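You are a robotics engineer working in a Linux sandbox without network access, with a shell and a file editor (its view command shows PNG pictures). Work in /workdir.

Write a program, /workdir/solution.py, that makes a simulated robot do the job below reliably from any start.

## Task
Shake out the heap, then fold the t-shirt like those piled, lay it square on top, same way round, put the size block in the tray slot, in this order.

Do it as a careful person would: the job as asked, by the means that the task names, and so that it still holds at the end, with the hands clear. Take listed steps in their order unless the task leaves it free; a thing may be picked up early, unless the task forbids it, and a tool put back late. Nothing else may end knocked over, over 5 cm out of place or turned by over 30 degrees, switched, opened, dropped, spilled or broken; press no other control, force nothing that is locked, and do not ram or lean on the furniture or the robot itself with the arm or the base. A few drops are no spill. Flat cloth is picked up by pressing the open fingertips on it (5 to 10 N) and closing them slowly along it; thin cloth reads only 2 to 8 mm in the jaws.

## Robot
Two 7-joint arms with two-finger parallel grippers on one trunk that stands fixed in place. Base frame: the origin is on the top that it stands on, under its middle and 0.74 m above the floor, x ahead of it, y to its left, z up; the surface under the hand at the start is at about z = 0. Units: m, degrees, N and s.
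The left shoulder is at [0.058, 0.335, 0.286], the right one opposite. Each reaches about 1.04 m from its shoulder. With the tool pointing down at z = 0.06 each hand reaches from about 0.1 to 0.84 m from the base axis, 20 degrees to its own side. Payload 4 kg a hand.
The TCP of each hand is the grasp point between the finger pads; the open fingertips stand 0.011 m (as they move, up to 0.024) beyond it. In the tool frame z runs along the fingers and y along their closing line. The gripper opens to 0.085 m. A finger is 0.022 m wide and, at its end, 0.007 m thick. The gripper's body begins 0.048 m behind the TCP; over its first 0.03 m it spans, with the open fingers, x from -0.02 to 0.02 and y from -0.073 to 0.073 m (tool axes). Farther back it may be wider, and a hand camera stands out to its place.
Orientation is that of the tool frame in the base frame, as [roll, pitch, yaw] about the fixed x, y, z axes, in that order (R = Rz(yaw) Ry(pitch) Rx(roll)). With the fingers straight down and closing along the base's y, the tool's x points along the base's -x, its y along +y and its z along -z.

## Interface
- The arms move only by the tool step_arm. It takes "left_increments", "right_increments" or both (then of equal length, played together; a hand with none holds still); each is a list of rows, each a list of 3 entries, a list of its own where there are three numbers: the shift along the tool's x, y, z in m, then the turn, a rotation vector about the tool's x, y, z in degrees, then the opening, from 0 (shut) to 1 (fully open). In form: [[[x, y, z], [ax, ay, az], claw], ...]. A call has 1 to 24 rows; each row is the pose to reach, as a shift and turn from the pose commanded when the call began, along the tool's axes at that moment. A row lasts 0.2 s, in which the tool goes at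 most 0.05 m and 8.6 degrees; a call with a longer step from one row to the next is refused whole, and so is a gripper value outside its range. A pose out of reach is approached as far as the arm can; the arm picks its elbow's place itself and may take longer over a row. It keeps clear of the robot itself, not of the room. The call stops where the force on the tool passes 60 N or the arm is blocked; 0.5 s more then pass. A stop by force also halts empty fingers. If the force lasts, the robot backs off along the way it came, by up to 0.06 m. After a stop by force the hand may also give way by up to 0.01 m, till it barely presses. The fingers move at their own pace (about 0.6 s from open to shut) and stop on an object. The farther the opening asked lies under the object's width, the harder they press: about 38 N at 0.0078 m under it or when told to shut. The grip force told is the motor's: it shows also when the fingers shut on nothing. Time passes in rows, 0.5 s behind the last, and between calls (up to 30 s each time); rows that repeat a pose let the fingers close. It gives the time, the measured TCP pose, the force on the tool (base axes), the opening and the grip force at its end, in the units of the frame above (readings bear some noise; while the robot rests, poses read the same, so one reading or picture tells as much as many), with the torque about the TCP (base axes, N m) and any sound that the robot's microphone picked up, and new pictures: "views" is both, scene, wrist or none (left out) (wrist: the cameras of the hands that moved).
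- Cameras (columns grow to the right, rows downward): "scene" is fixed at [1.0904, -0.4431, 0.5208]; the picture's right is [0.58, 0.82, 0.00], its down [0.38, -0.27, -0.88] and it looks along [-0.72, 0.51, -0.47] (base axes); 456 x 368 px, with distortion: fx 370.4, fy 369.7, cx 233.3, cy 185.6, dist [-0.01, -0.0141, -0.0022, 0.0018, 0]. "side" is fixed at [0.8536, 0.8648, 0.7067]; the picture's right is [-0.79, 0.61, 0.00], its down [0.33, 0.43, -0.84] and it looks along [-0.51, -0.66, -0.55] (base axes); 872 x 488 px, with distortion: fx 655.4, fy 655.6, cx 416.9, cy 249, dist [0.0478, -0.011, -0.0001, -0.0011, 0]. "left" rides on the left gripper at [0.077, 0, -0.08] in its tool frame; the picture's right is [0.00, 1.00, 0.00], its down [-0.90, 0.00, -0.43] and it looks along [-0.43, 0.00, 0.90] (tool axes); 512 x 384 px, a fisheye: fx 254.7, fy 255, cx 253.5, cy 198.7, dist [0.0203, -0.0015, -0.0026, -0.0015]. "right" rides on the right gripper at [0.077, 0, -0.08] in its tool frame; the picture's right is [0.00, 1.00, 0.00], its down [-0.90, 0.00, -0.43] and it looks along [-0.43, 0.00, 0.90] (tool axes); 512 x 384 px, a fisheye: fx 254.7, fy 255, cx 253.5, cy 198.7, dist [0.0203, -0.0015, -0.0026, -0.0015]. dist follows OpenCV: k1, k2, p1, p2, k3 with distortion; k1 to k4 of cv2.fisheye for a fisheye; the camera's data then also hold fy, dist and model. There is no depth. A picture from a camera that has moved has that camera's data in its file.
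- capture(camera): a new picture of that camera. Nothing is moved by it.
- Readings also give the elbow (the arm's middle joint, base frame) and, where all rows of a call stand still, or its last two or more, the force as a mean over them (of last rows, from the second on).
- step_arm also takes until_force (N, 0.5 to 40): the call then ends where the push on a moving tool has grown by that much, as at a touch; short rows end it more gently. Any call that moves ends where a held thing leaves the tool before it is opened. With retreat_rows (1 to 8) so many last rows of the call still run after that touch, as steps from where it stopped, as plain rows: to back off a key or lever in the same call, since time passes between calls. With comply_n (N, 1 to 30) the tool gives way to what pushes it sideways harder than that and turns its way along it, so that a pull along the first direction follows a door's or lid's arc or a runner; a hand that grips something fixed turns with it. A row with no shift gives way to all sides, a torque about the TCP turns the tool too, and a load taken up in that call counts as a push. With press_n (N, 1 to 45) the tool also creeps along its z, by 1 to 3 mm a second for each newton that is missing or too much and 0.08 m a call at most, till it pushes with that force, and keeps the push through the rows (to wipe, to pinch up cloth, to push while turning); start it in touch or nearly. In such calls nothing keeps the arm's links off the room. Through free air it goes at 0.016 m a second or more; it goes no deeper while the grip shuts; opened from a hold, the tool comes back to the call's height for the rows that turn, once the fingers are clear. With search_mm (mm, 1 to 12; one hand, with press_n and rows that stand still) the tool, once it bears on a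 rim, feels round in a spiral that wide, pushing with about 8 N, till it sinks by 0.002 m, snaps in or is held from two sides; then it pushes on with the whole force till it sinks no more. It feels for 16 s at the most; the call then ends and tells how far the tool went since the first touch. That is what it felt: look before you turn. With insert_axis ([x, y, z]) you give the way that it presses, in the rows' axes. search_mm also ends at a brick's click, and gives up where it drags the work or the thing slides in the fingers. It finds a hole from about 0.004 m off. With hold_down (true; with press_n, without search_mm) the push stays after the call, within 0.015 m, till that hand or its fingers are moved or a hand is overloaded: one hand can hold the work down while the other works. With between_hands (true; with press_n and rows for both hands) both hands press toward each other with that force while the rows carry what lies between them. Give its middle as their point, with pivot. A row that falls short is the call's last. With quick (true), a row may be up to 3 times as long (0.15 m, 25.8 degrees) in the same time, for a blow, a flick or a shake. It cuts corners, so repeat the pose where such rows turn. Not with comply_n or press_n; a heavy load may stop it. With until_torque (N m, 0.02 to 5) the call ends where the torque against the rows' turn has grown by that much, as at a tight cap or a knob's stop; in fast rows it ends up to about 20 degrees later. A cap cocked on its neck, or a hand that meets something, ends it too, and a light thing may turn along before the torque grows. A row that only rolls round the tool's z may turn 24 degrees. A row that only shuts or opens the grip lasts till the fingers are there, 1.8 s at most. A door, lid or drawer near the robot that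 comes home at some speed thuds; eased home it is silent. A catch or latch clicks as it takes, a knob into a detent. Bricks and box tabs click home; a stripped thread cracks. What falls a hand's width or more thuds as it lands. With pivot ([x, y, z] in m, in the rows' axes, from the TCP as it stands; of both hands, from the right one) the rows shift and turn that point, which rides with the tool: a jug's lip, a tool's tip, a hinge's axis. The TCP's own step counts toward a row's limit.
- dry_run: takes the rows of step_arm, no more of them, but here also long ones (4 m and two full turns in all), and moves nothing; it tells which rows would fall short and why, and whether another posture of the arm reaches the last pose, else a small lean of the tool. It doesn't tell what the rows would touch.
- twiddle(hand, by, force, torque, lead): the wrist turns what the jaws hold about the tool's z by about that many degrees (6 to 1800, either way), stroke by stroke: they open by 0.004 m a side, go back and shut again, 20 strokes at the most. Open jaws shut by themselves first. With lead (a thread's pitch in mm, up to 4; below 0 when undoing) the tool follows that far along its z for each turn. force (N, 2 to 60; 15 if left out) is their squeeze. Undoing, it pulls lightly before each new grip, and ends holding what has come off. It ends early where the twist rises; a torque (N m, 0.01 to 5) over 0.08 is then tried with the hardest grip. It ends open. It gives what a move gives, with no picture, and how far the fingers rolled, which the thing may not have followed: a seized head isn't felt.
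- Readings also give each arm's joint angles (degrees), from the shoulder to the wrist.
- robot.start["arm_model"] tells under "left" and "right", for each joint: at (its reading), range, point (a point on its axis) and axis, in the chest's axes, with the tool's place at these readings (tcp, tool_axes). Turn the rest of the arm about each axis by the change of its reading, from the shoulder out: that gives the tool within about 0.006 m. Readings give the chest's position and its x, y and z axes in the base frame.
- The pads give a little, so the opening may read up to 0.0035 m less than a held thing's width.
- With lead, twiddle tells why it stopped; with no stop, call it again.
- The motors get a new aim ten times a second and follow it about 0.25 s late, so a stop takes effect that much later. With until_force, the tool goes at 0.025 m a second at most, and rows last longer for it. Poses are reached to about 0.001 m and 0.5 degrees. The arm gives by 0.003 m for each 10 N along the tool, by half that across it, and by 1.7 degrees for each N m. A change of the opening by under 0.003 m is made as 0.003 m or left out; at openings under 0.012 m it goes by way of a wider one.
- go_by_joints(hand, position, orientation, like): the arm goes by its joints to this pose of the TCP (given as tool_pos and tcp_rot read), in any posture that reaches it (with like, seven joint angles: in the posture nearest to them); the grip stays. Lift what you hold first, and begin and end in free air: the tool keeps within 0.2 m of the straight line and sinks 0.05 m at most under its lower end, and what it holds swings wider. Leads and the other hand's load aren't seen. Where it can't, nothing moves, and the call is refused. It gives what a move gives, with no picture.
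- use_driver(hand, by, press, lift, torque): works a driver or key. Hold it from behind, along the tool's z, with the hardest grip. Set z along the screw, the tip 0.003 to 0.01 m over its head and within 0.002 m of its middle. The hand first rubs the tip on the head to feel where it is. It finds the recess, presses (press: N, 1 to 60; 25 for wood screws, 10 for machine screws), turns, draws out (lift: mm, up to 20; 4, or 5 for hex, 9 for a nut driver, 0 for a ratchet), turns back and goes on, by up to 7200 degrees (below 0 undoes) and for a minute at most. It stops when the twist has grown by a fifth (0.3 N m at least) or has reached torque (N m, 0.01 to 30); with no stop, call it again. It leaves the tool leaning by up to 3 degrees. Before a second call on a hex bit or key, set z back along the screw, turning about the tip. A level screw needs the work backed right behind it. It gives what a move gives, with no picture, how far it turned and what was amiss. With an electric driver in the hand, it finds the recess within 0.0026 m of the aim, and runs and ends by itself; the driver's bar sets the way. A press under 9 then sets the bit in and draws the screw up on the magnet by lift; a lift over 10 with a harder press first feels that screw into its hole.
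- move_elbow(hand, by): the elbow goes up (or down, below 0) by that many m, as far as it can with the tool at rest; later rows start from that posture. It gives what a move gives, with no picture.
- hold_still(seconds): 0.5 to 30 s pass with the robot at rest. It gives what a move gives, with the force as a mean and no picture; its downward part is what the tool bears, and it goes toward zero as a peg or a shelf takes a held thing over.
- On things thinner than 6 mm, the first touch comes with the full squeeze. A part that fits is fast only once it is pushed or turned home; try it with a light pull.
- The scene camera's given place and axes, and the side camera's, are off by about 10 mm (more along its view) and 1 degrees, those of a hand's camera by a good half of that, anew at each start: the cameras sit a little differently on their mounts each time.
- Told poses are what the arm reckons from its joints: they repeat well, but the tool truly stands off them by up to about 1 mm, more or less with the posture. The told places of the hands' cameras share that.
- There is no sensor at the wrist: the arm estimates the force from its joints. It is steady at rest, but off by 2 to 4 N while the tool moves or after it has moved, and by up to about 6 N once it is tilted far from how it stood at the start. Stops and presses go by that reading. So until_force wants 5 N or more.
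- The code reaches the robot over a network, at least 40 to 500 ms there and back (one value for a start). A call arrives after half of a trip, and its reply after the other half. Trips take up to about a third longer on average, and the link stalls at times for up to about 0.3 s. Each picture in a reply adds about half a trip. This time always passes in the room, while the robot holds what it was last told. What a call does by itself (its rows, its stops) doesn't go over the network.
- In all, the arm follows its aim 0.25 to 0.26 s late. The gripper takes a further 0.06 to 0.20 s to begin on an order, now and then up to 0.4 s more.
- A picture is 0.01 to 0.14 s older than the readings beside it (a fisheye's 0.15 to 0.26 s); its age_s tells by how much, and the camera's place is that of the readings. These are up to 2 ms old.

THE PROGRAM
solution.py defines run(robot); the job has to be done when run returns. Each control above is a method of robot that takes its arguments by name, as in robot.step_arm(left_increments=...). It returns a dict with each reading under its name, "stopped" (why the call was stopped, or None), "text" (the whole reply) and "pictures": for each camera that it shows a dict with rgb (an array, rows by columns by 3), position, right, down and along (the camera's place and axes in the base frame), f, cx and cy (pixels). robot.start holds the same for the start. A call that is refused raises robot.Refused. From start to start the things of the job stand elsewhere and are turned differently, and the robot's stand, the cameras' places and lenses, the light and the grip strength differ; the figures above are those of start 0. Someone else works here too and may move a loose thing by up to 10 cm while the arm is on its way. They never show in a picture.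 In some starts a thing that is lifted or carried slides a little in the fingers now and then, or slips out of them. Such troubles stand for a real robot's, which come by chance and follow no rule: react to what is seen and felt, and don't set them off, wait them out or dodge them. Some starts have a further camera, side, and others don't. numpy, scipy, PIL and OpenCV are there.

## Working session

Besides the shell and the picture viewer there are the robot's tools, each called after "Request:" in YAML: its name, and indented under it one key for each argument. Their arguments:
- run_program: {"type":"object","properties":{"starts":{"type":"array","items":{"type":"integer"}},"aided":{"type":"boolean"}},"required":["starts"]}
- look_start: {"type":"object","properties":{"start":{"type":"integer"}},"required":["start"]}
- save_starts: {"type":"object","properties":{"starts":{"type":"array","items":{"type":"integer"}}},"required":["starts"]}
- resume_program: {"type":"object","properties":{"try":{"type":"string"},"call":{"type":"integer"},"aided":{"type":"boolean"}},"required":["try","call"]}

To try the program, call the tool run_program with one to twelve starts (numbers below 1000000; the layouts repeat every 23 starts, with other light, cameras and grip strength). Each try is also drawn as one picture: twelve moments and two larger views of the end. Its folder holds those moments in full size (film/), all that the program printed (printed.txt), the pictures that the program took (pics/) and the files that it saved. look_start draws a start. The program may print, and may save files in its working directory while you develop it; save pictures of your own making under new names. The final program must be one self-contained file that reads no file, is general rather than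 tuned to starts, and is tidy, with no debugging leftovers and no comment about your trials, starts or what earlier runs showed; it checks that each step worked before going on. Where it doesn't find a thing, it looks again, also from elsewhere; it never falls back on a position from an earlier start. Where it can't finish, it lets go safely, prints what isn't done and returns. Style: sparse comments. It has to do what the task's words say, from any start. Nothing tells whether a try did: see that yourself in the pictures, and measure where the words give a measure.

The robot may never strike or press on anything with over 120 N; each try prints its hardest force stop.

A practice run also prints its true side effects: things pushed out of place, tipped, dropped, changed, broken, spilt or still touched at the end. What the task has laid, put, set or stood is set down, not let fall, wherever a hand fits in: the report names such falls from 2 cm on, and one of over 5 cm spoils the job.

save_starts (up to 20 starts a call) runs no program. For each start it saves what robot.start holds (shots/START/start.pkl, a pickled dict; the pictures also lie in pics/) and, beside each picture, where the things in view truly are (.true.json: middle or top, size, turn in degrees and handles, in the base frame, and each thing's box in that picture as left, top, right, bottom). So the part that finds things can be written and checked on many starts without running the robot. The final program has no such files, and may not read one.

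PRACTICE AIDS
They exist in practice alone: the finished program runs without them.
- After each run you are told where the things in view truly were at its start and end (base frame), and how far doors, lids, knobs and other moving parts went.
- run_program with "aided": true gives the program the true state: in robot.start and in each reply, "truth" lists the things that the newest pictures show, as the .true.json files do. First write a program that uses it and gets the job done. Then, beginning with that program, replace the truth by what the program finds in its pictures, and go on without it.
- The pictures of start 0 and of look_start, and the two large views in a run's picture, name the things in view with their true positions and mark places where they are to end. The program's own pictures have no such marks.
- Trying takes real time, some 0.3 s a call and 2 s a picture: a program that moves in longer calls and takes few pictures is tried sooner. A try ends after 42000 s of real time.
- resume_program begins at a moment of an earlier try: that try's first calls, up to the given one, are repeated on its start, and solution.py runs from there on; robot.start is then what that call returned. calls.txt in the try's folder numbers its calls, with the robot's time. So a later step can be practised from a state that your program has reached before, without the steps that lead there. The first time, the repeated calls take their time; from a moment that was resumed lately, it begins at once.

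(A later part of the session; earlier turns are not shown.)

View /workdir/out/m_a.png

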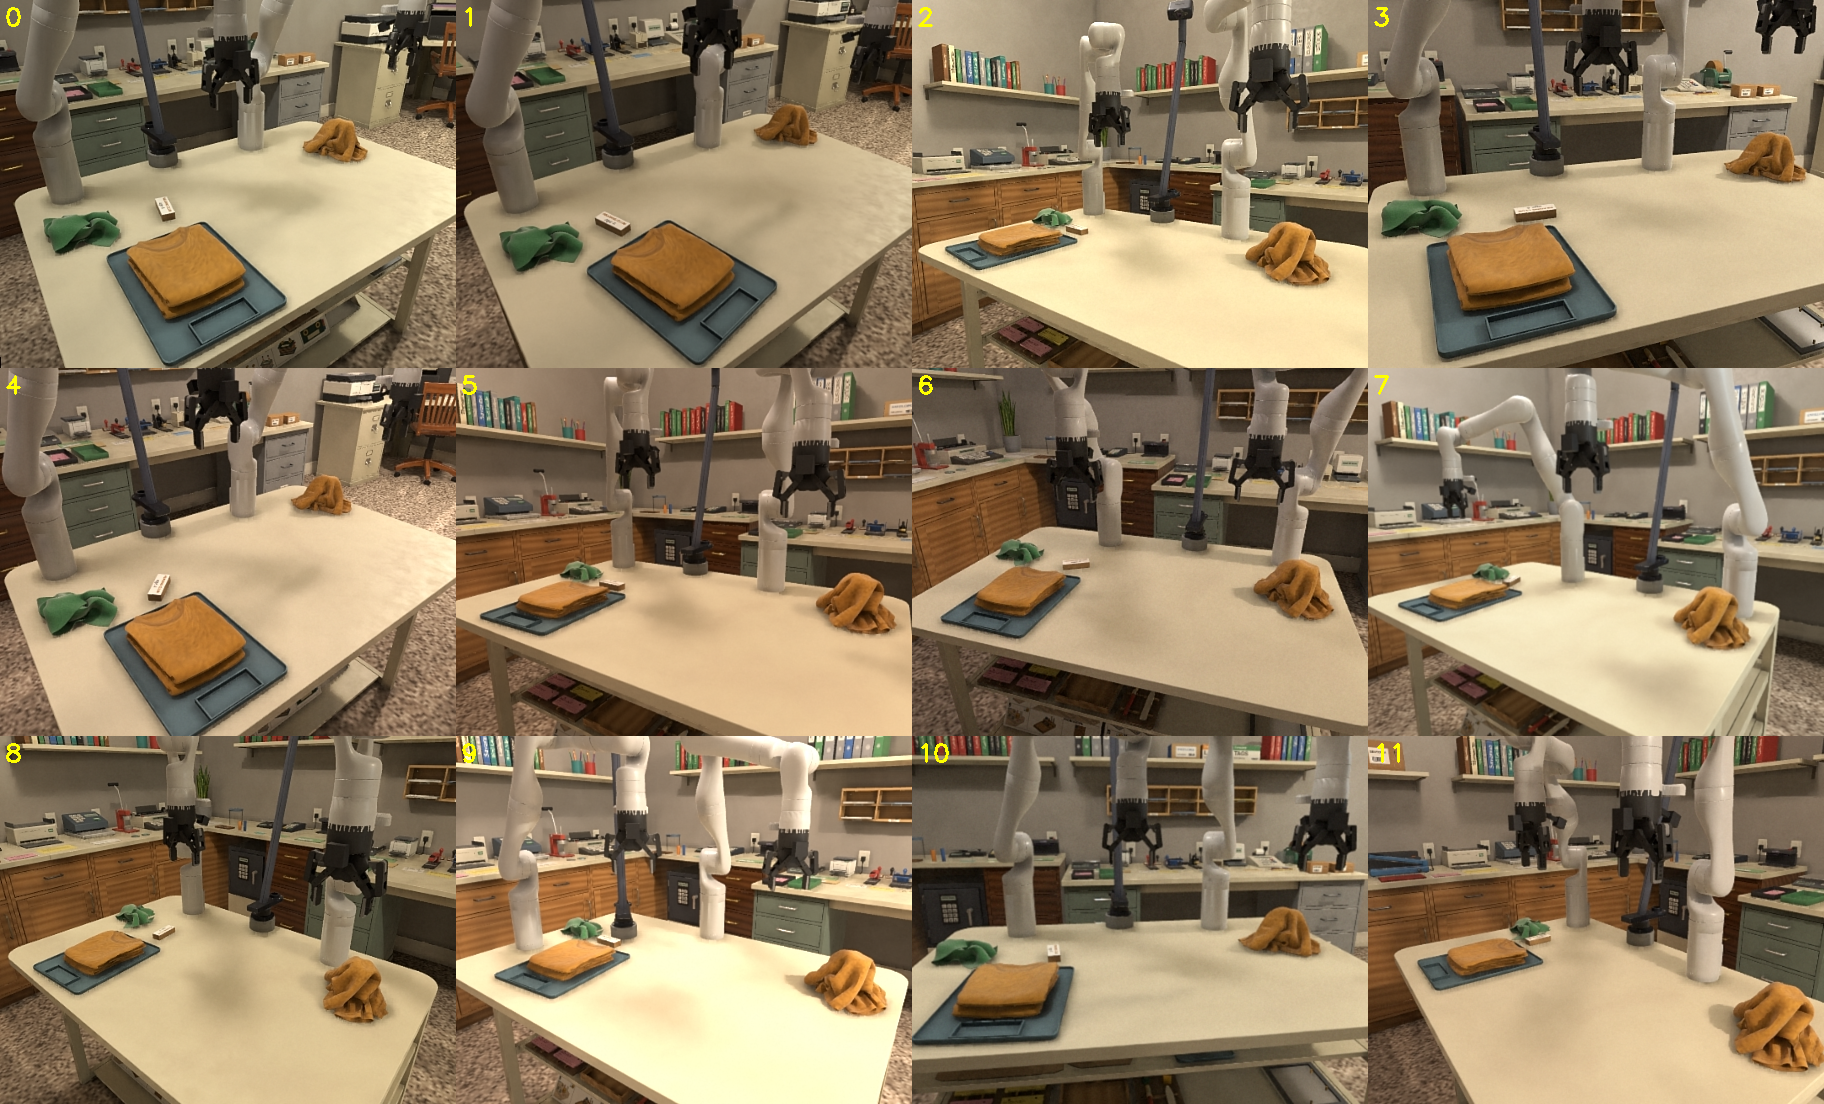

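View /workdir/out/m_b.png

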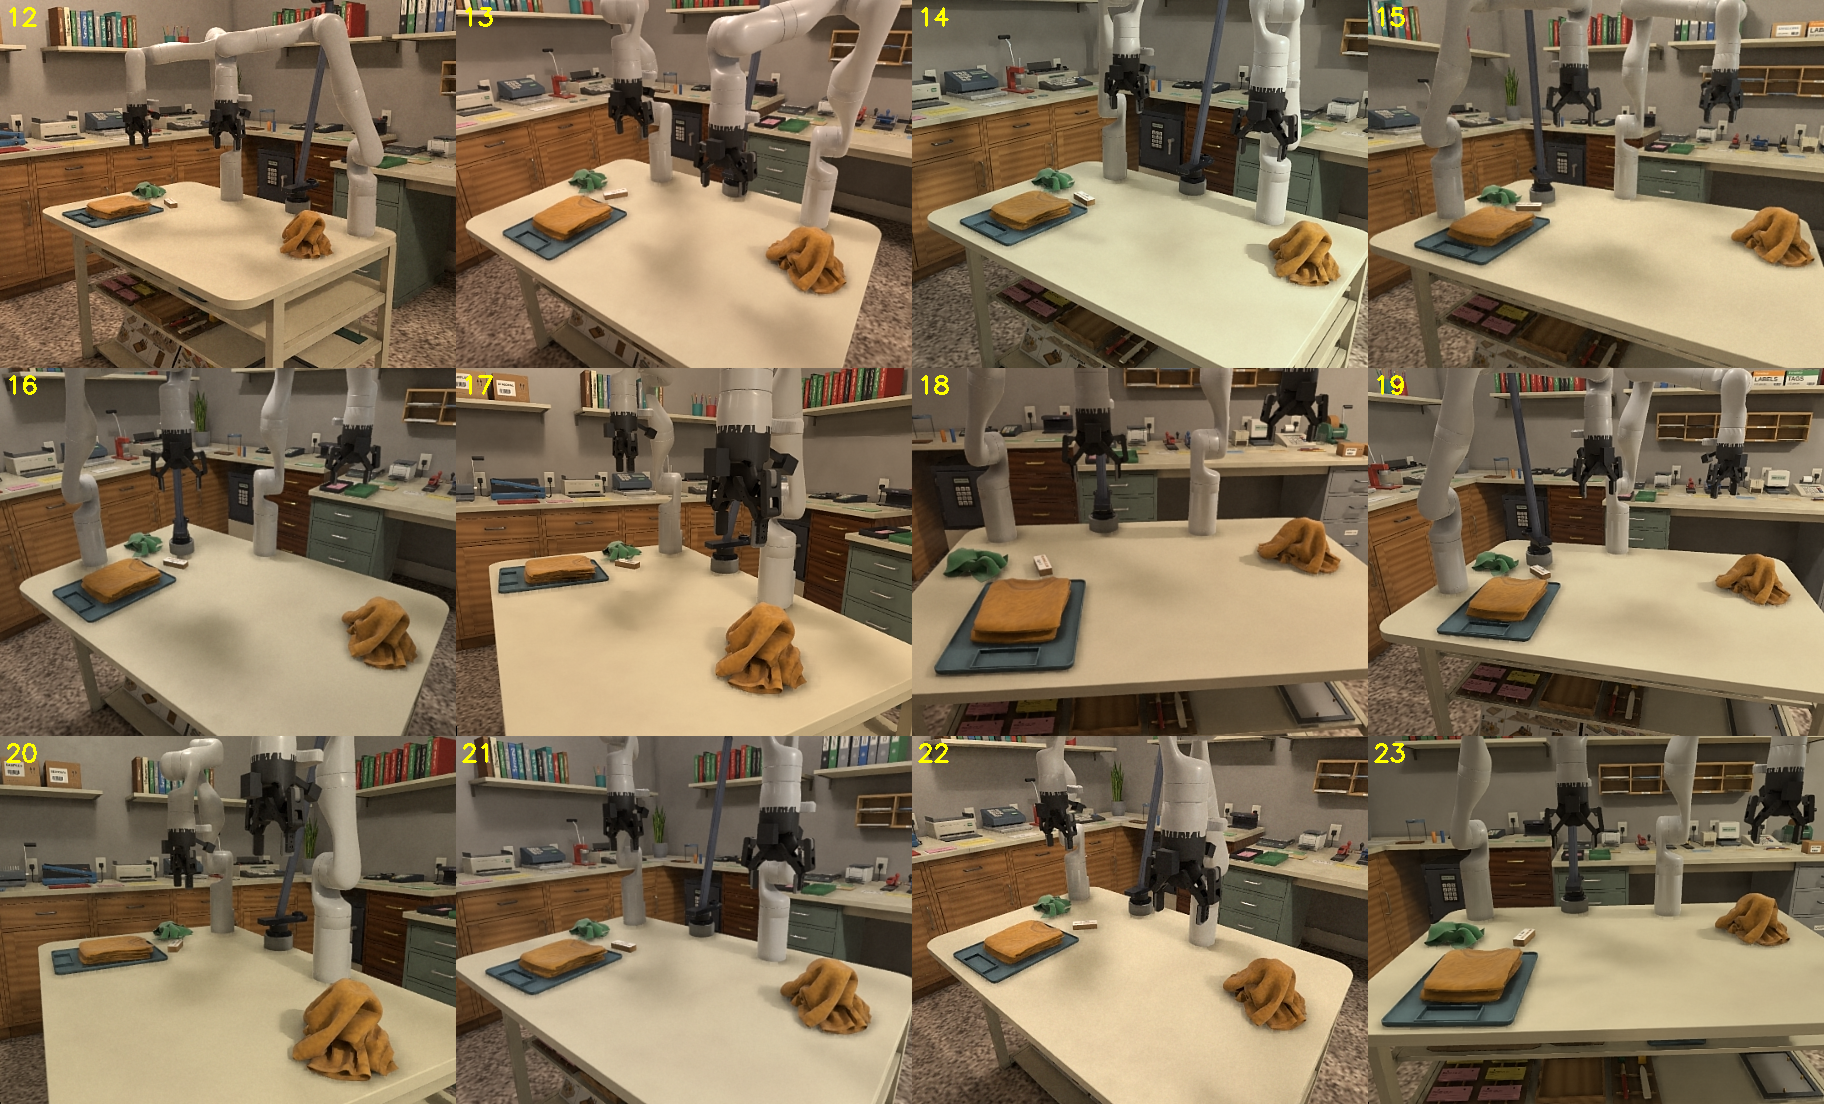

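```bash
cd /workdir; cat > dev/summ2.py <<'E'
import pickle, json, numpy as np, cv2
for i in range(24):
    t=json.load(open(f'shots/{i}/pics/000_scene.true.json'))['things']
    x=t[0]
    c=np.array(x['centre'])
    n=np.array(x['neck'])-c
    a=np.arctan2(n[1],n[0])
    R=np.array([[np.cos(a),np.sin(a),0],[-np.sin(a),np.cos(a),0],[0,0,1]])
    print(i, round(np.degrees(a)), np.round((np.array(x['own_corners'])-c)@R.T,3).tolist(), np.round(R@n,3))
ims=[]
for i in [1,2,4,5,9,12,13,15,21]:
    s=pickle.load(open(f'shots/{i}/start.pkl','rb'))
    im=s['pictures']['side']['rgb'][:,:,::-1].copy()
    im=cv2.resize(im,(654,366),interpolation=cv2.INTER_AREA)
    cv2.putText(im,str(i),(5,25),0,0.8,(0,255,255),2)
    ims.append(im)
cv2.imwrite(f'out/m_s.png',np.vstack([np.hstack(ims[k:k+3]) for k in range(0,9,3)]))
E
python3 dev/summ2.py
```

```text
0 67 [[-0.069, -0.004, -0.032], [-0.014, -0.001, -0.033], [0.034, -0.092, -0.033], [-0.064, 0.078, -0.029]] [ 0.092 -0.    -0.032]
1 83 [[-0.069, -0.004, -0.032], [-0.014, -0.002, -0.033], [0.033, -0.092, -0.033], [-0.065, 0.078, -0.029]] [ 0.092  0.    -0.032]
2 93 [[-0.069, -0.004, -0.032], [-0.013, -0.001, -0.033], [0.034, -0.092, -0.033], [-0.064, 0.078, -0.029]] [ 0.092 -0.    -0.032]
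3 87 [[-0.07, -0.005, -0.032], [-0.014, -0.003, -0.033], [0.033, -0.093, -0.033], [-0.064, 0.077, -0.029]] [ 0.091  0.    -0.032]
4 80 [[-0.069, -0.005, -0.032], [-0.013, -0.002, -0.033], [0.034, -0.093, -0.033], [-0.065, 0.078, -0.029]] [ 0.091 -0.    -0.032]
5 76 [[-0.069, -0.004, -0.032], [-0.013, -0.001, -0.033], [0.034, -0.092, -0.033], [-0.065, 0.078, -0.029]] [ 0.092  0.    -0.032]
6 91 [[-0.069, -0.004, -0.032], [-0.013, -0.002, -0.033], [0.034, -0.093, -0.033], [-0.064, 0.078, -0.029]] [ 0.092  0.    -0.032]
7 89 [[-0.069, -0.005, -0.032], [-0.013, -0.002, -0.033], [0.034, -0.093, -0.033], [-0.064, 0.077, -0.029]] [ 0.092  0.    -0.032]
8 74 [[-0.069, -0.005, -0.032], [-0.013, -0.002, -0.033], [0.034, -0.092, -0.033], [-0.064, 0.078, -0.029]] [ 0.092 -0.    -0.032]
9 50 [[-0.069, -0.005, -0.032], [-0.014, -0.002, -0.033], [0.034, -0.093, -0.033], [-0.064, 0.078, -0.029]] [ 0.092  0.    -0.032]
10 111 [[-0.069, -0.004, -0.032], [-0.014, -0.002, -0.033], [0.033, -0.092, -0.033], [-0.065, 0.078, -0.029]] [ 0.091  0.    -0.032]
11 85 [[-0.069, -0.003, -0.032], [-0.014, -0.001, -0.033], [0.032, -0.093, -0.033], [-0.064, 0.079, -0.029]] [ 0.091  0.    -0.032]
12 87 [[-0.07, -0.003, -0.032], [-0.014, -0.002, -0.033], [0.032, -0.092, -0.033], [-0.065, 0.079, -0.029]] [ 0.091  0.    -0.032]
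13 106 [[-0.069, -0.004, -0.032], [-0.013, -0.001, -0.033], [0.033, -0.092, -0.033], [-0.064, 0.078, -0.029]] [ 0.092  0.    -0.032]
14 79 [[-0.069, -0.005, -0.032], [-0.013, -0.002, -0.033], [0.034, -0.092, -0.033], [-0.064, 0.077, -0.029]] [ 0.092  0.    -0.032]
15 45 [[-0.069, -0.004, -0.032], [-0.013, -0.001, -0.033], [0.033, -0.092, -0.033], [-0.064, 0.078, -0.029]] [ 0.091  0.    -0.032]
16 33 [[-0.069, -0.005, -0.032], [-0.013, -0.002, -0.033], [0.034, -0.092, -0.033], [-0.065, 0.078, -0.029]] [ 0.091 -0.    -0.032]
17 96 [[-0.069, -0.003, -0.032], [-0.013, -0.002, -0.033], [0.033, -0.092, -0.033], [-0.064, 0.079, -0.029]] [ 0.091  0.    -0.032]
18 92 [[-0.069, -0.004, -0.032], [-0.013, -0.002, -0.033], [0.033, -0.092, -0.033], [-0.063, 0.078, -0.029]] [ 0.092 -0.    -0.032]
19 52 [[-0.069, -0.005, -0.032], [-0.013, -0.001, -0.033], [0.034, -0.092, -0.033], [-0.064, 0.078, -0.029]] [ 0.092 -0.    -0.032]
20 92 [[-0.069, -0.004, -0.032], [-0.013, -0.001, -0.033], [0.034, -0.093, -0.033], [-0.065, 0.078, -0.029]] [ 0.092  0.    -0.032]
21 94 [[-0.069, -0.004, -0.032], [-0.013, -0.001, -0.033], [0.033, -0.092, -0.033], [-0.063, 0.079, -0.029]] [ 0.091  0.    -0.032]
22 106 [[-0.069, -0.004, -0.032], [-0.013, -0.002, -0.033], [0.034, -0.092, -0.033], [-0.064, 0.078, -0.029]] [ 0.091  0.    -0.032]
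23 67 [[-0.069, -0.004, -0.032], [-0.014, -0.001, -0.033], [0.034, -0.092, -0.033], [-0.064, 0.078, -0.029]] [ 0.092 -0.    -0.032]
```

View /workdir/out/m_s.png

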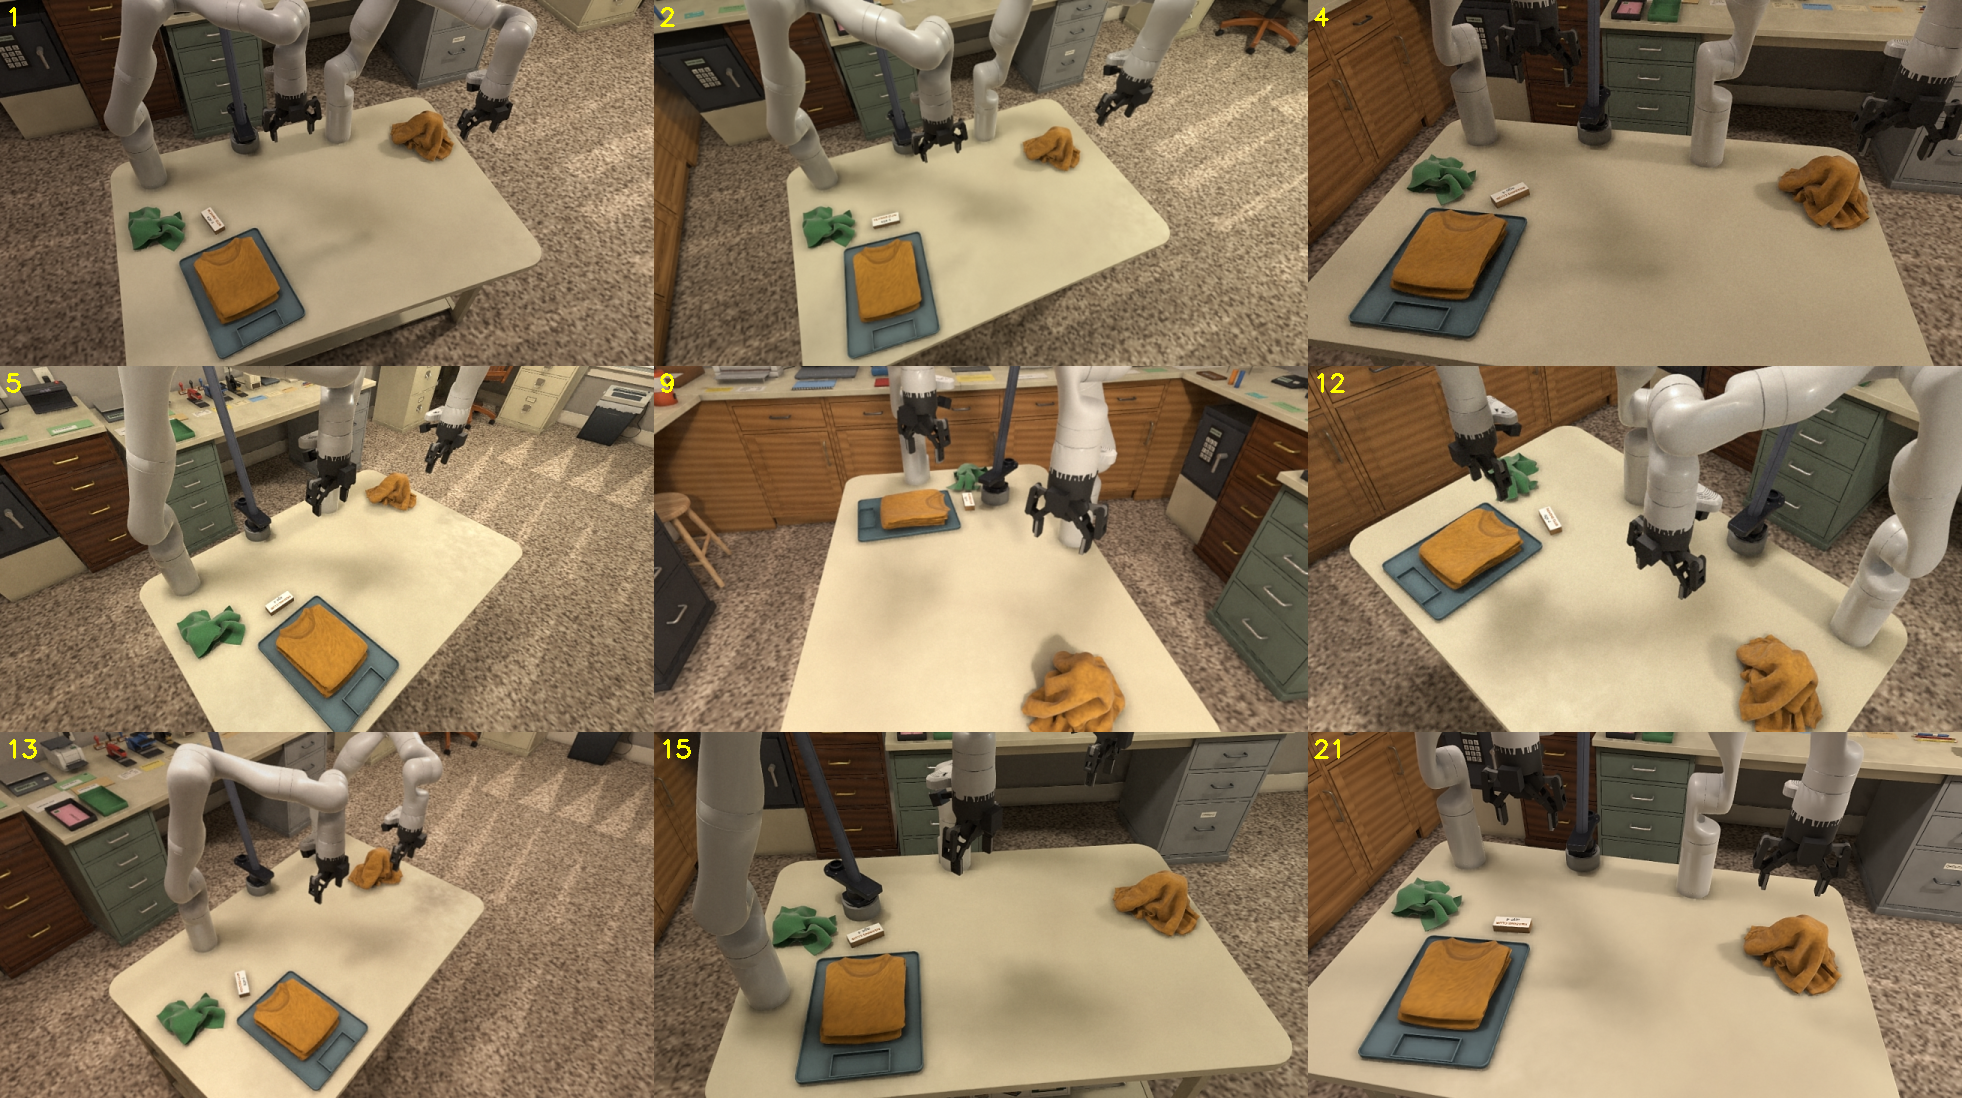

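```bash
cd /workdir; cat > dev/lib0.py <<'E'
import time
import numpy as np
import cv2
from scipy.spatial.transform import Rotation as Rot

HANDS = ("left", "right")
def unit(v):
    v=np.asarray(v,float); return v/(np.linalg.norm(v)+1e-12)
def down(yaw=0., lean=0., toward=0.):
    """yaw 0: closing along y, camera on the robot's side. lean: fingers point toward that heading."""
    R=Rot.from_euler('z',yaw,degrees=True).as_matrix()@np.diag([-1.,1.,-1.])
    a=np.radians(toward)
    ax=np.array([np.sin(a),-np.cos(a),0])
    return Rot.from_rotvec(ax*np.radians(lean)).as_matrix()@R

class Bot:
    def __init__(s, robot):
        s.robot=robot; s.r=robot.start
        s.claw={h:min(1.,s.r[h+'_gripper_width']/0.085) for h in HANDS}
        for h in HANDS:
            if s.r[h+'_finger_force']>5: s.claw[h]=0.
        s.t0=time.time()
    def pos(s,h): return np.array(s.r[h+'_tool_pos'],float)
    def rot(s,h): return Rot.from_euler('xyz',s.r[h+'_tcp_rot'],degrees=True).as_matrix()
    def log(s,*a):
        print('[%.1f|%.0f]'%(s.r['t'],time.time()-s.t0),*a,flush=True)
    def state(s,tag=''):
        s.log(tag,s.r['stopped'],*[(h,s.r[h+'_tool_pos'],s.r[h+'_tcp_rot'],s.r[h+'_ft_force'],s.r[h+'_gripper_width'],s.r[h+'_finger_force']) for h in HANDS])
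    def play(s,paths,**kw):
        n=max(len(p) for p in paths.values())
        paths={h:list(p)+[p[-1]]*(n-len(p)) for h,p in paths.items()}
        for i in range(0,n,24):
            a={}
            for h,p in paths.items():
                P,R=s.pos(h),s.rot(h)
                a[h+'_increments']=[[(R.T@(q-P)).tolist(),np.degrees(Rot.from_matrix(R.T@Q).as_rotvec()).tolist(),float(c)] for q,Q,c in p[i:i+24]]
                s.claw[h]=p[i:i+24][-1][2]
            s.r=s.robot.step_arm(**a,**kw)
            if s.r['stopped']: break
        return s.r
    def lines(s,goals,step=0.045,turn=8.):
        """goals: hand -> list of (pos,R,claw)"""
        cur={h:(s.pos(h),s.rot(h),s.claw[h]) for h in goals}
        out={h:[] for h in goals}
        for k in range(max(len(g) for g in goals.values())):
            nxt={}
            for h,g in goals.items():
                w=list(g[min(k,len(g)-1)])+[None]*2
                nxt[h]=tuple(cur[h][j] if w[j] is None else w[j] for j in range(3))
            rv={h:Rot.from_matrix(cur[h][1].T@nxt[h][1]).as_rotvec() for h in goals}
            n=max(max(int(np.ceil(np.linalg.norm(np.array(nxt[h][0])-cur[h][0])/step)),int(np.ceil(np.degrees(np.linalg.norm(rv[h]))/turn)),1) for h in goals)
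            for h in goals:
                for i in range(1,n+1):
                    f=i/n
                    out[h].append((cur[h][0]+f*(np.array(nxt[h][0])-cur[h][0]),cur[h][1]@Rot.from_rotvec(rv[h]*f).as_matrix(),nxt[h][2]))
                cur[h]=(np.array(nxt[h][0],float),nxt[h][1],nxt[h][2])
        return out
    def go(s,goals,step=0.045,turn=8.,**kw):
        goals={h:(g if isinstance(g,list) else [g]) for h,g in goals.items()}
        return s.play(s.lines(goals,step,turn),**kw)
    def cap(s,c):
        r=s.robot.capture(camera=c)
        if 'truth' in r: s.truth=r['truth']
        return r['pictures'][c]
    def shirt(s):
        t=s.truth if isinstance(s.truth,list) else s.truth['things']
        for x in t:
            if x['name']=='orange club t-shirt': return x
E
cat > dev/e1.py <<'E'
def run(robot):
    b=Bot(robot)
    print(robot.start['truth'])
    b.truth=robot.start['truth']
    c=np.array(b.shirt()['centre'])
    b.go({'left':([c[0]+0.08,c[1],0.16],down(0,25,180)),'right':([0.62,-0.2,0.2],down(0,25,180))})
    b.state('look')
    b.cap('left'); b.cap('right')
    b.go({'left':([c[0],c[1],0.2],down(0)),'right':([0.4,-0.2,0.3],down(0))})
    b.state('over')
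    b.go({'left':([c[0],c[1],0.07],down(0))})
    b.state('down')
    b.play({'left':[(b.pos('left'),b.rot('left'),0.)]*4})
    b.state('shut')
    b.go({'left':[([c[0],c[1],0.45],down(0)),([0.42,0.25,0.55],down(0))]})
    b.state('up')
    b.cap('scene'); b.cap('side'); print(b.shirt())
    b.go({'right':([0.4,-0.15,0.25],down(90,65,90))})
    b.state('right')
    b.cap('right'); print(b.shirt())
    print(b.r['text'])
E
cat dev/lib0.py dev/e1.py > solution.py
```

```text
(no output)
```

Request:
run_program:
  starts: [0]
  aided: true

```text
start 0: the program ran to its end; ended at 22 s after 11 calls; force stops 0; side effects: club tee is still touched; picture: runs/003_start0/film.png
truly, at the start (base frame, m): orange club t-shirt middle [0.277, 0.545, 0.034], its own corners (two of the hem, then the upper outer ends) [[0.254, 0.48, 0.002], [0.273, 0.532, 0.001], [0.375, 0.54, 0.001], [0.18, 0.517, 0.005]], the middle of its top edge [0.313, 0.63, 0.002], 21% lying open; size block middle [0.3, -0.134, 0.011], turned -12.0 degrees; tray slot top [0.703, -0.209, 0.004], turned 89.0 degrees; folded orange club t-shirt middle [0.54, -0.203, 0.035], turned 90.0 degrees; folded orange club t-shirt middle [0.546, -0.208, 0.014], turned 87.0 degrees; shirt tray middle [0.569, -0.206, 0.007], turned 89.0 degrees
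truly, at the end (base frame, m): orange club t-shirt middle [0.401, 0.291, 0.451], its own corners (two of the hem, then the upper outer ends) [[0.402, 0.253, 0.365], [0.39, 0.279, 0.422], [0.462, 0.298, 0.367], [0.311, 0.263, 0.317]], the middle of its top edge [0.407, 0.323, 0.362], 13% lying open; size block middle [0.3, -0.134, 0.011], turned -12.0 degrees; tray slot top [0.703, -0.209, 0.004], turned 89.0 degrees; folded orange club t-shirt middle [0.54, -0.203, 0.035], turned 90.0 degrees; folded orange club t-shirt middle [0.546, -0.208, 0.014], turned 87.0 degrees; shirt tray middle [0.569, -0.206, 0.007], turned 89.0 degrees; green cloth middle [0.277, -0.35, 0.021], its own corners [[0.242, -0.266, 0.023], [0.369, -0.306, 0.003], [0.309, -0.326, 0.043], [0.184, -0.337, 0.001]], 30% lying open
9, -0.1996, 0.3001], [-179.9, 0.1, 180.0], [-0.5, -0.3, 1.0], 0.0851, 0.1)
[6.9|23] down None ('left', [0.2765, 0.5449, 0.0701], [-179.9, -0.4, 179.5], [-1.8, -1.6, 2.0], 0.0851, 0.3) ('right', [0.4004, -0.1995, 0.3], [-179.9, 0.0, 180.0], [-0.5, -0.7, 1.0], 0.0851, 0.0)
[10.7|97] shut None ('left', [0.2764, 0.5455, 0.07], [180.0, -0.3, 179.6], [0.0, -0.8, 2.3], 0.0077, 36.0) ('right', [0.4004, -0.1995, 0.2999], [-179.9, -0.1, 180.0], [-0.8, -0.7, 1.0], 0.0851, 0.1)
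[15.9|204] up None ('left', [0.3978, 0.2958, 0.5354], [-179.8, 0.3, -179.9], [-1.2, 0.0, -1.1], 0.0077, 35.7) ('right', [0.4005, -0.1994, 0.2997], [-179.9, -0.1, 180.0], [-0.7, -0.8, 1.0], 0.0851, 0.0)
{'name': 'orange club t-shirt', 'centre': [0.402, 0.291, 0.451], 'corners': [[0.49, 0.338, 0.448], [0.307, 0.293, 0.334], [0.335, 0.224, 0.378], [0.48, 0.259, 0.417]], 'top_z': 0.561, 'own_corners': [[0.401, 0.248, 0.367], [0.39, 0.277, 0.423], [0.465, 0.29, 0.368], [0.307, 0.274, 0.316]], 'lies_open': 0.13, 'neck': [0.408, 0.317, 0.361]}
[21.5|411] right None ('left', [0.3978, 0.2961, 0.5352], [-179.8, 0.3, -179.9], [-0.6, -0.7, -0.2], 0.0077, 35.7) ('right', [0.3991, -0.151, 0.2517], [176.9, 63.4, -95.5], [0.0, -3.1, 1.1], 0.0851, 0.1)
{'name': 'orange club t-shirt', 'centre': [0.401, 0.291, 0.451], 'corners': [[0.489, 0.339, 0.448], [0.324, 0.306, 0.336], [0.323, 0.212, 0.385], [0.482, 0.26, 0.417]], 'top_z': 0.561, 'own_corners': [[0.402, 0.253, 0.365], [0.39, 0.279, 0.422], [0.462, 0.298, 0.367], [0.311, 0.264, 0.316]], 'lies_open': 0.13, 'neck': [0.407, 0.322, 0.362]}
t: 21.5
left_tool_pos: [0.3978, 0.2961, 0.5352]
left_tcp_rot: [-179.8, 0.3, -179.9]
left_ft_force: [-0.6, -0.7, -0.2]
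left_wrist_torque: [0.11, -0.09, 0.13]
left_gripper_width: 0.0077
left_finger_force: 35.7
left_joint angles: [47.4, 9.8, 57.2, 56.7, -9.5, 117.4, -175.3]
left_elbow: [0.118, 0.2788, 0.7]
right_tool_pos: [0.3991, -0.151, 0.2517]
right_tcp_rot: [176.9, 63.4, -95.5]
right_ft_force: [0.0, -3.1, 1.1]
right_wrist_torque: [0.02, -0.06, -0.08]
right_gripper_width: 0.0851
right_finger_force: 0.1
right_joint angles: [-16.3, 119.8, -175.0, 123.6, 77.2, 111.5, 175.5]
right_elbow: [0.4059, -0.4501, 0.0771]
right hand out of reach, approached as far as the arm can: row 14 (row 14: joint 3, 7 at its end (1 is at the shoulder); short by 0.002 m and 3.0 degrees)
right joints allow a turn about the tool's z of: [360.0, 0.0]
chest position: [-0.0001, 0.0002, 0.2858]
chest axes: [[1.0, 0.0, 0.0], [0.0, 1.0, 0.0], [0.0, 0.0, 1.0]]
```

```bash
cd /workdir; ls -R runs/003_start0; cat runs/003_start0/calls.txt; head -c 3000 runs/003_start0/printed.txt | cut -c1-400
```

```text
runs/003_start0:
calls.txt
film
film.png
pics
printed.txt
solution.py

runs/003_start0/film:
00_0s.png
01_6s.png
02_6s.png
03_11s.png
04_11s.png
05_16s.png
06_16s.png
07_16s.png
08_16s.png
09_21s.png
10_21s.png
11_22s.png

runs/003_start0/pics:
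000_left.json
000_left.png
000_right.json
000_right.png
000_scene.json
000_scene.png
000_side.json
000_side.png
002_left.json
002_left.png
003_right.json
003_right.png
011_scene.json
011_scene.png
012_side.json
012_side.png
015_right.json
015_right.png
1 2.7 s step_arm
2 2.8 s capture
3 3.1 s capture
4 5.6 s step_arm
5 6.9 s step_arm
6 10.7 s step_arm
7 15.9 s step_arm
8 16.0 s capture
9 16.3 s capture
10 21.5 s step_arm
11 21.6 s capture
[{'name': 'orange club t-shirt', 'centre': [0.277, 0.545, 0.034], 'corners': [[0.334, 0.634, 0.002], [0.155, 0.508, 0.006], [0.223, 0.45, 0.013], [0.388, 0.528, 0.009]], 'top_z': 0.12, 'own_corners': [[0.254, 0.48, 0.002], [0.273, 0.532, 0.001], [0.375, 0.54, 0.001], [0.18, 0.517, 0.005]], 'lies_open': 0.21, 'neck': [0.313, 0.63, 0.002]}, {'name': 'size block', 'centre': [0.3, -0.134, 0.011], 'siz
[2.7|6] look None ('left', [0.3569, 0.5448, 0.1599], [-180.0, -24.9, -179.9], [3.1, -1.6, 0.5], 0.0851, 0.0) ('right', [0.6149, -0.1966, 0.2008], [179.9, -24.4, -179.9], [-1.3, 0.8, -2.3], 0.0851, 0.0)
[5.6|14] over None ('left', [0.2769, 0.5451, 0.2001], [179.9, 0.1, -179.9], [-1.1, -2.1, 0.6], 0.0851, 0.0) ('right', [0.3999, -0.1996, 0.3001], [-179.9, 0.1, 180.0], [-0.5, -0.3, 1.0], 0.0851, 0.1)
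[6.9|23] down None ('left', [0.2765, 0.5449, 0.0701], [-179.9, -0.4, 179.5], [-1.8, -1.6, 2.0], 0.0851, 0.3) ('right', [0.4004, -0.1995, 0.3], [-179.9, 0.0, 180.0], [-0.5, -0.7, 1.0], 0.0851, 0.0)
[10.7|97] shut None ('left', [0.2764, 0.5455, 0.07], [180.0, -0.3, 179.6], [0.0, -0.8, 2.3], 0.0077, 36.0) ('right', [0.4004, -0.1995, 0.2999], [-179.9, -0.1, 180.0], [-0.8, -0.7, 1.0], 0.0851, 0.1)
[15.9|204] up None ('left', [0.3978, 0.2958, 0.5354], [-179.8, 0.3, -179.9], [-1.2, 0.0, -1.1], 0.0077, 35.7) ('right', [0.4005, -0.1994, 0.2997], [-179.9, -0.1, 180.0], [-0.7, -0.8, 1.0], 0.0851, 0.0)
{'name': 'orange club t-shirt', 'centre': [0.402, 0.291, 0.451], 'corners': [[0.49, 0.338, 0.448], [0.307, 0.293, 0.334], [0.335, 0.224, 0.378], [0.48, 0.259, 0.417]], 'top_z': 0.561, 'own_corners': [[0.401, 0.248, 0.367], [0.39, 0.277, 0.423], [0.465, 0.29, 0.368], [0.307, 0.274, 0.316]], 'lies_open': 0.13, 'neck': [0.408, 0.317, 0.361]}
[21.5|411] right None ('left', [0.3978, 0.2961, 0.5352], [-179.8, 0.3, -179.9], [-0.6, -0.7, -0.2], 0.0077, 35.7) ('right', [0.3991, -0.151, 0.2517], [176.9, 63.4, -95.5], [0.0, -3.1, 1.1], 0.0851, 0.1)
{'name': 'orange club t-shirt', 'centre': [0.401, 0.291, 0.451], 'corners': [[0.489, 0.339, 0.448], [0.324, 0.306, 0.336], [0.323, 0.212, 0.385], [0.482, 0.26, 0.417]], 'top_z': 0.561, 'own_corners': [[0.402, 0.253, 0.365], [0.39, 0.279, 0.422], [0.462, 0.298, 0.367], [0.311, 0.264, 0.316]], 'lies_open': 0.13, 'neck': [0.407, 0.322, 0.362]}
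t: 21.5
left_tool_pos: [0.3978, 0.2961, 0.5352]
left_tcp_rot: [-179.8, 0.3, -179.9]
lef
```

View /workdir/runs/003_start0/film.png

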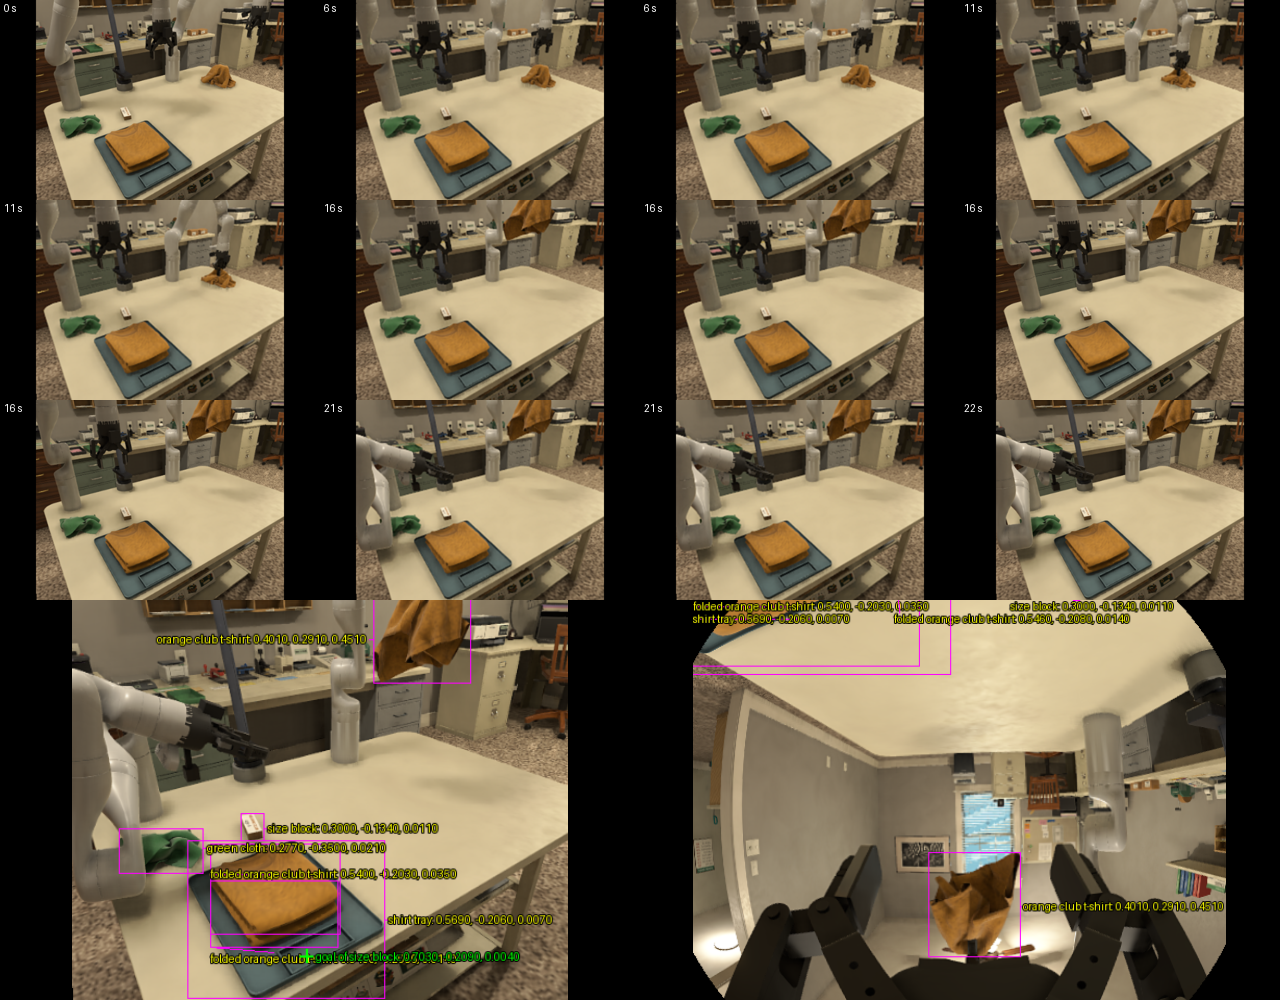

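```bash
cd /workdir; python3 -c "
import cv2,numpy as np
d='runs/003_start0/pics/'
a=cv2.imread(d+'002_left.png');b=cv2.imread(d+'003_right.png');c=cv2.imread(d+'012_side.png');e=cv2.imread(d+'015_right.png')
top=np.hstack([cv2.resize(x,None,fx=1.8,fy=1.8,interpolation=cv2.INTER_CUBIC) for x in (a,b)])
bot=np.zeros((500,top.shape[1],3),np.uint8); bot[:488,:872]=c; bot[:,900:1400]=cv2.resize(e[200:384,170:354][::-1,::-1],(500,500),interpolation=cv2.INTER_CUBIC)
cv2.imwrite('out/v.png',np.vstack([top,bot]))"
```

```text
(no output)
```

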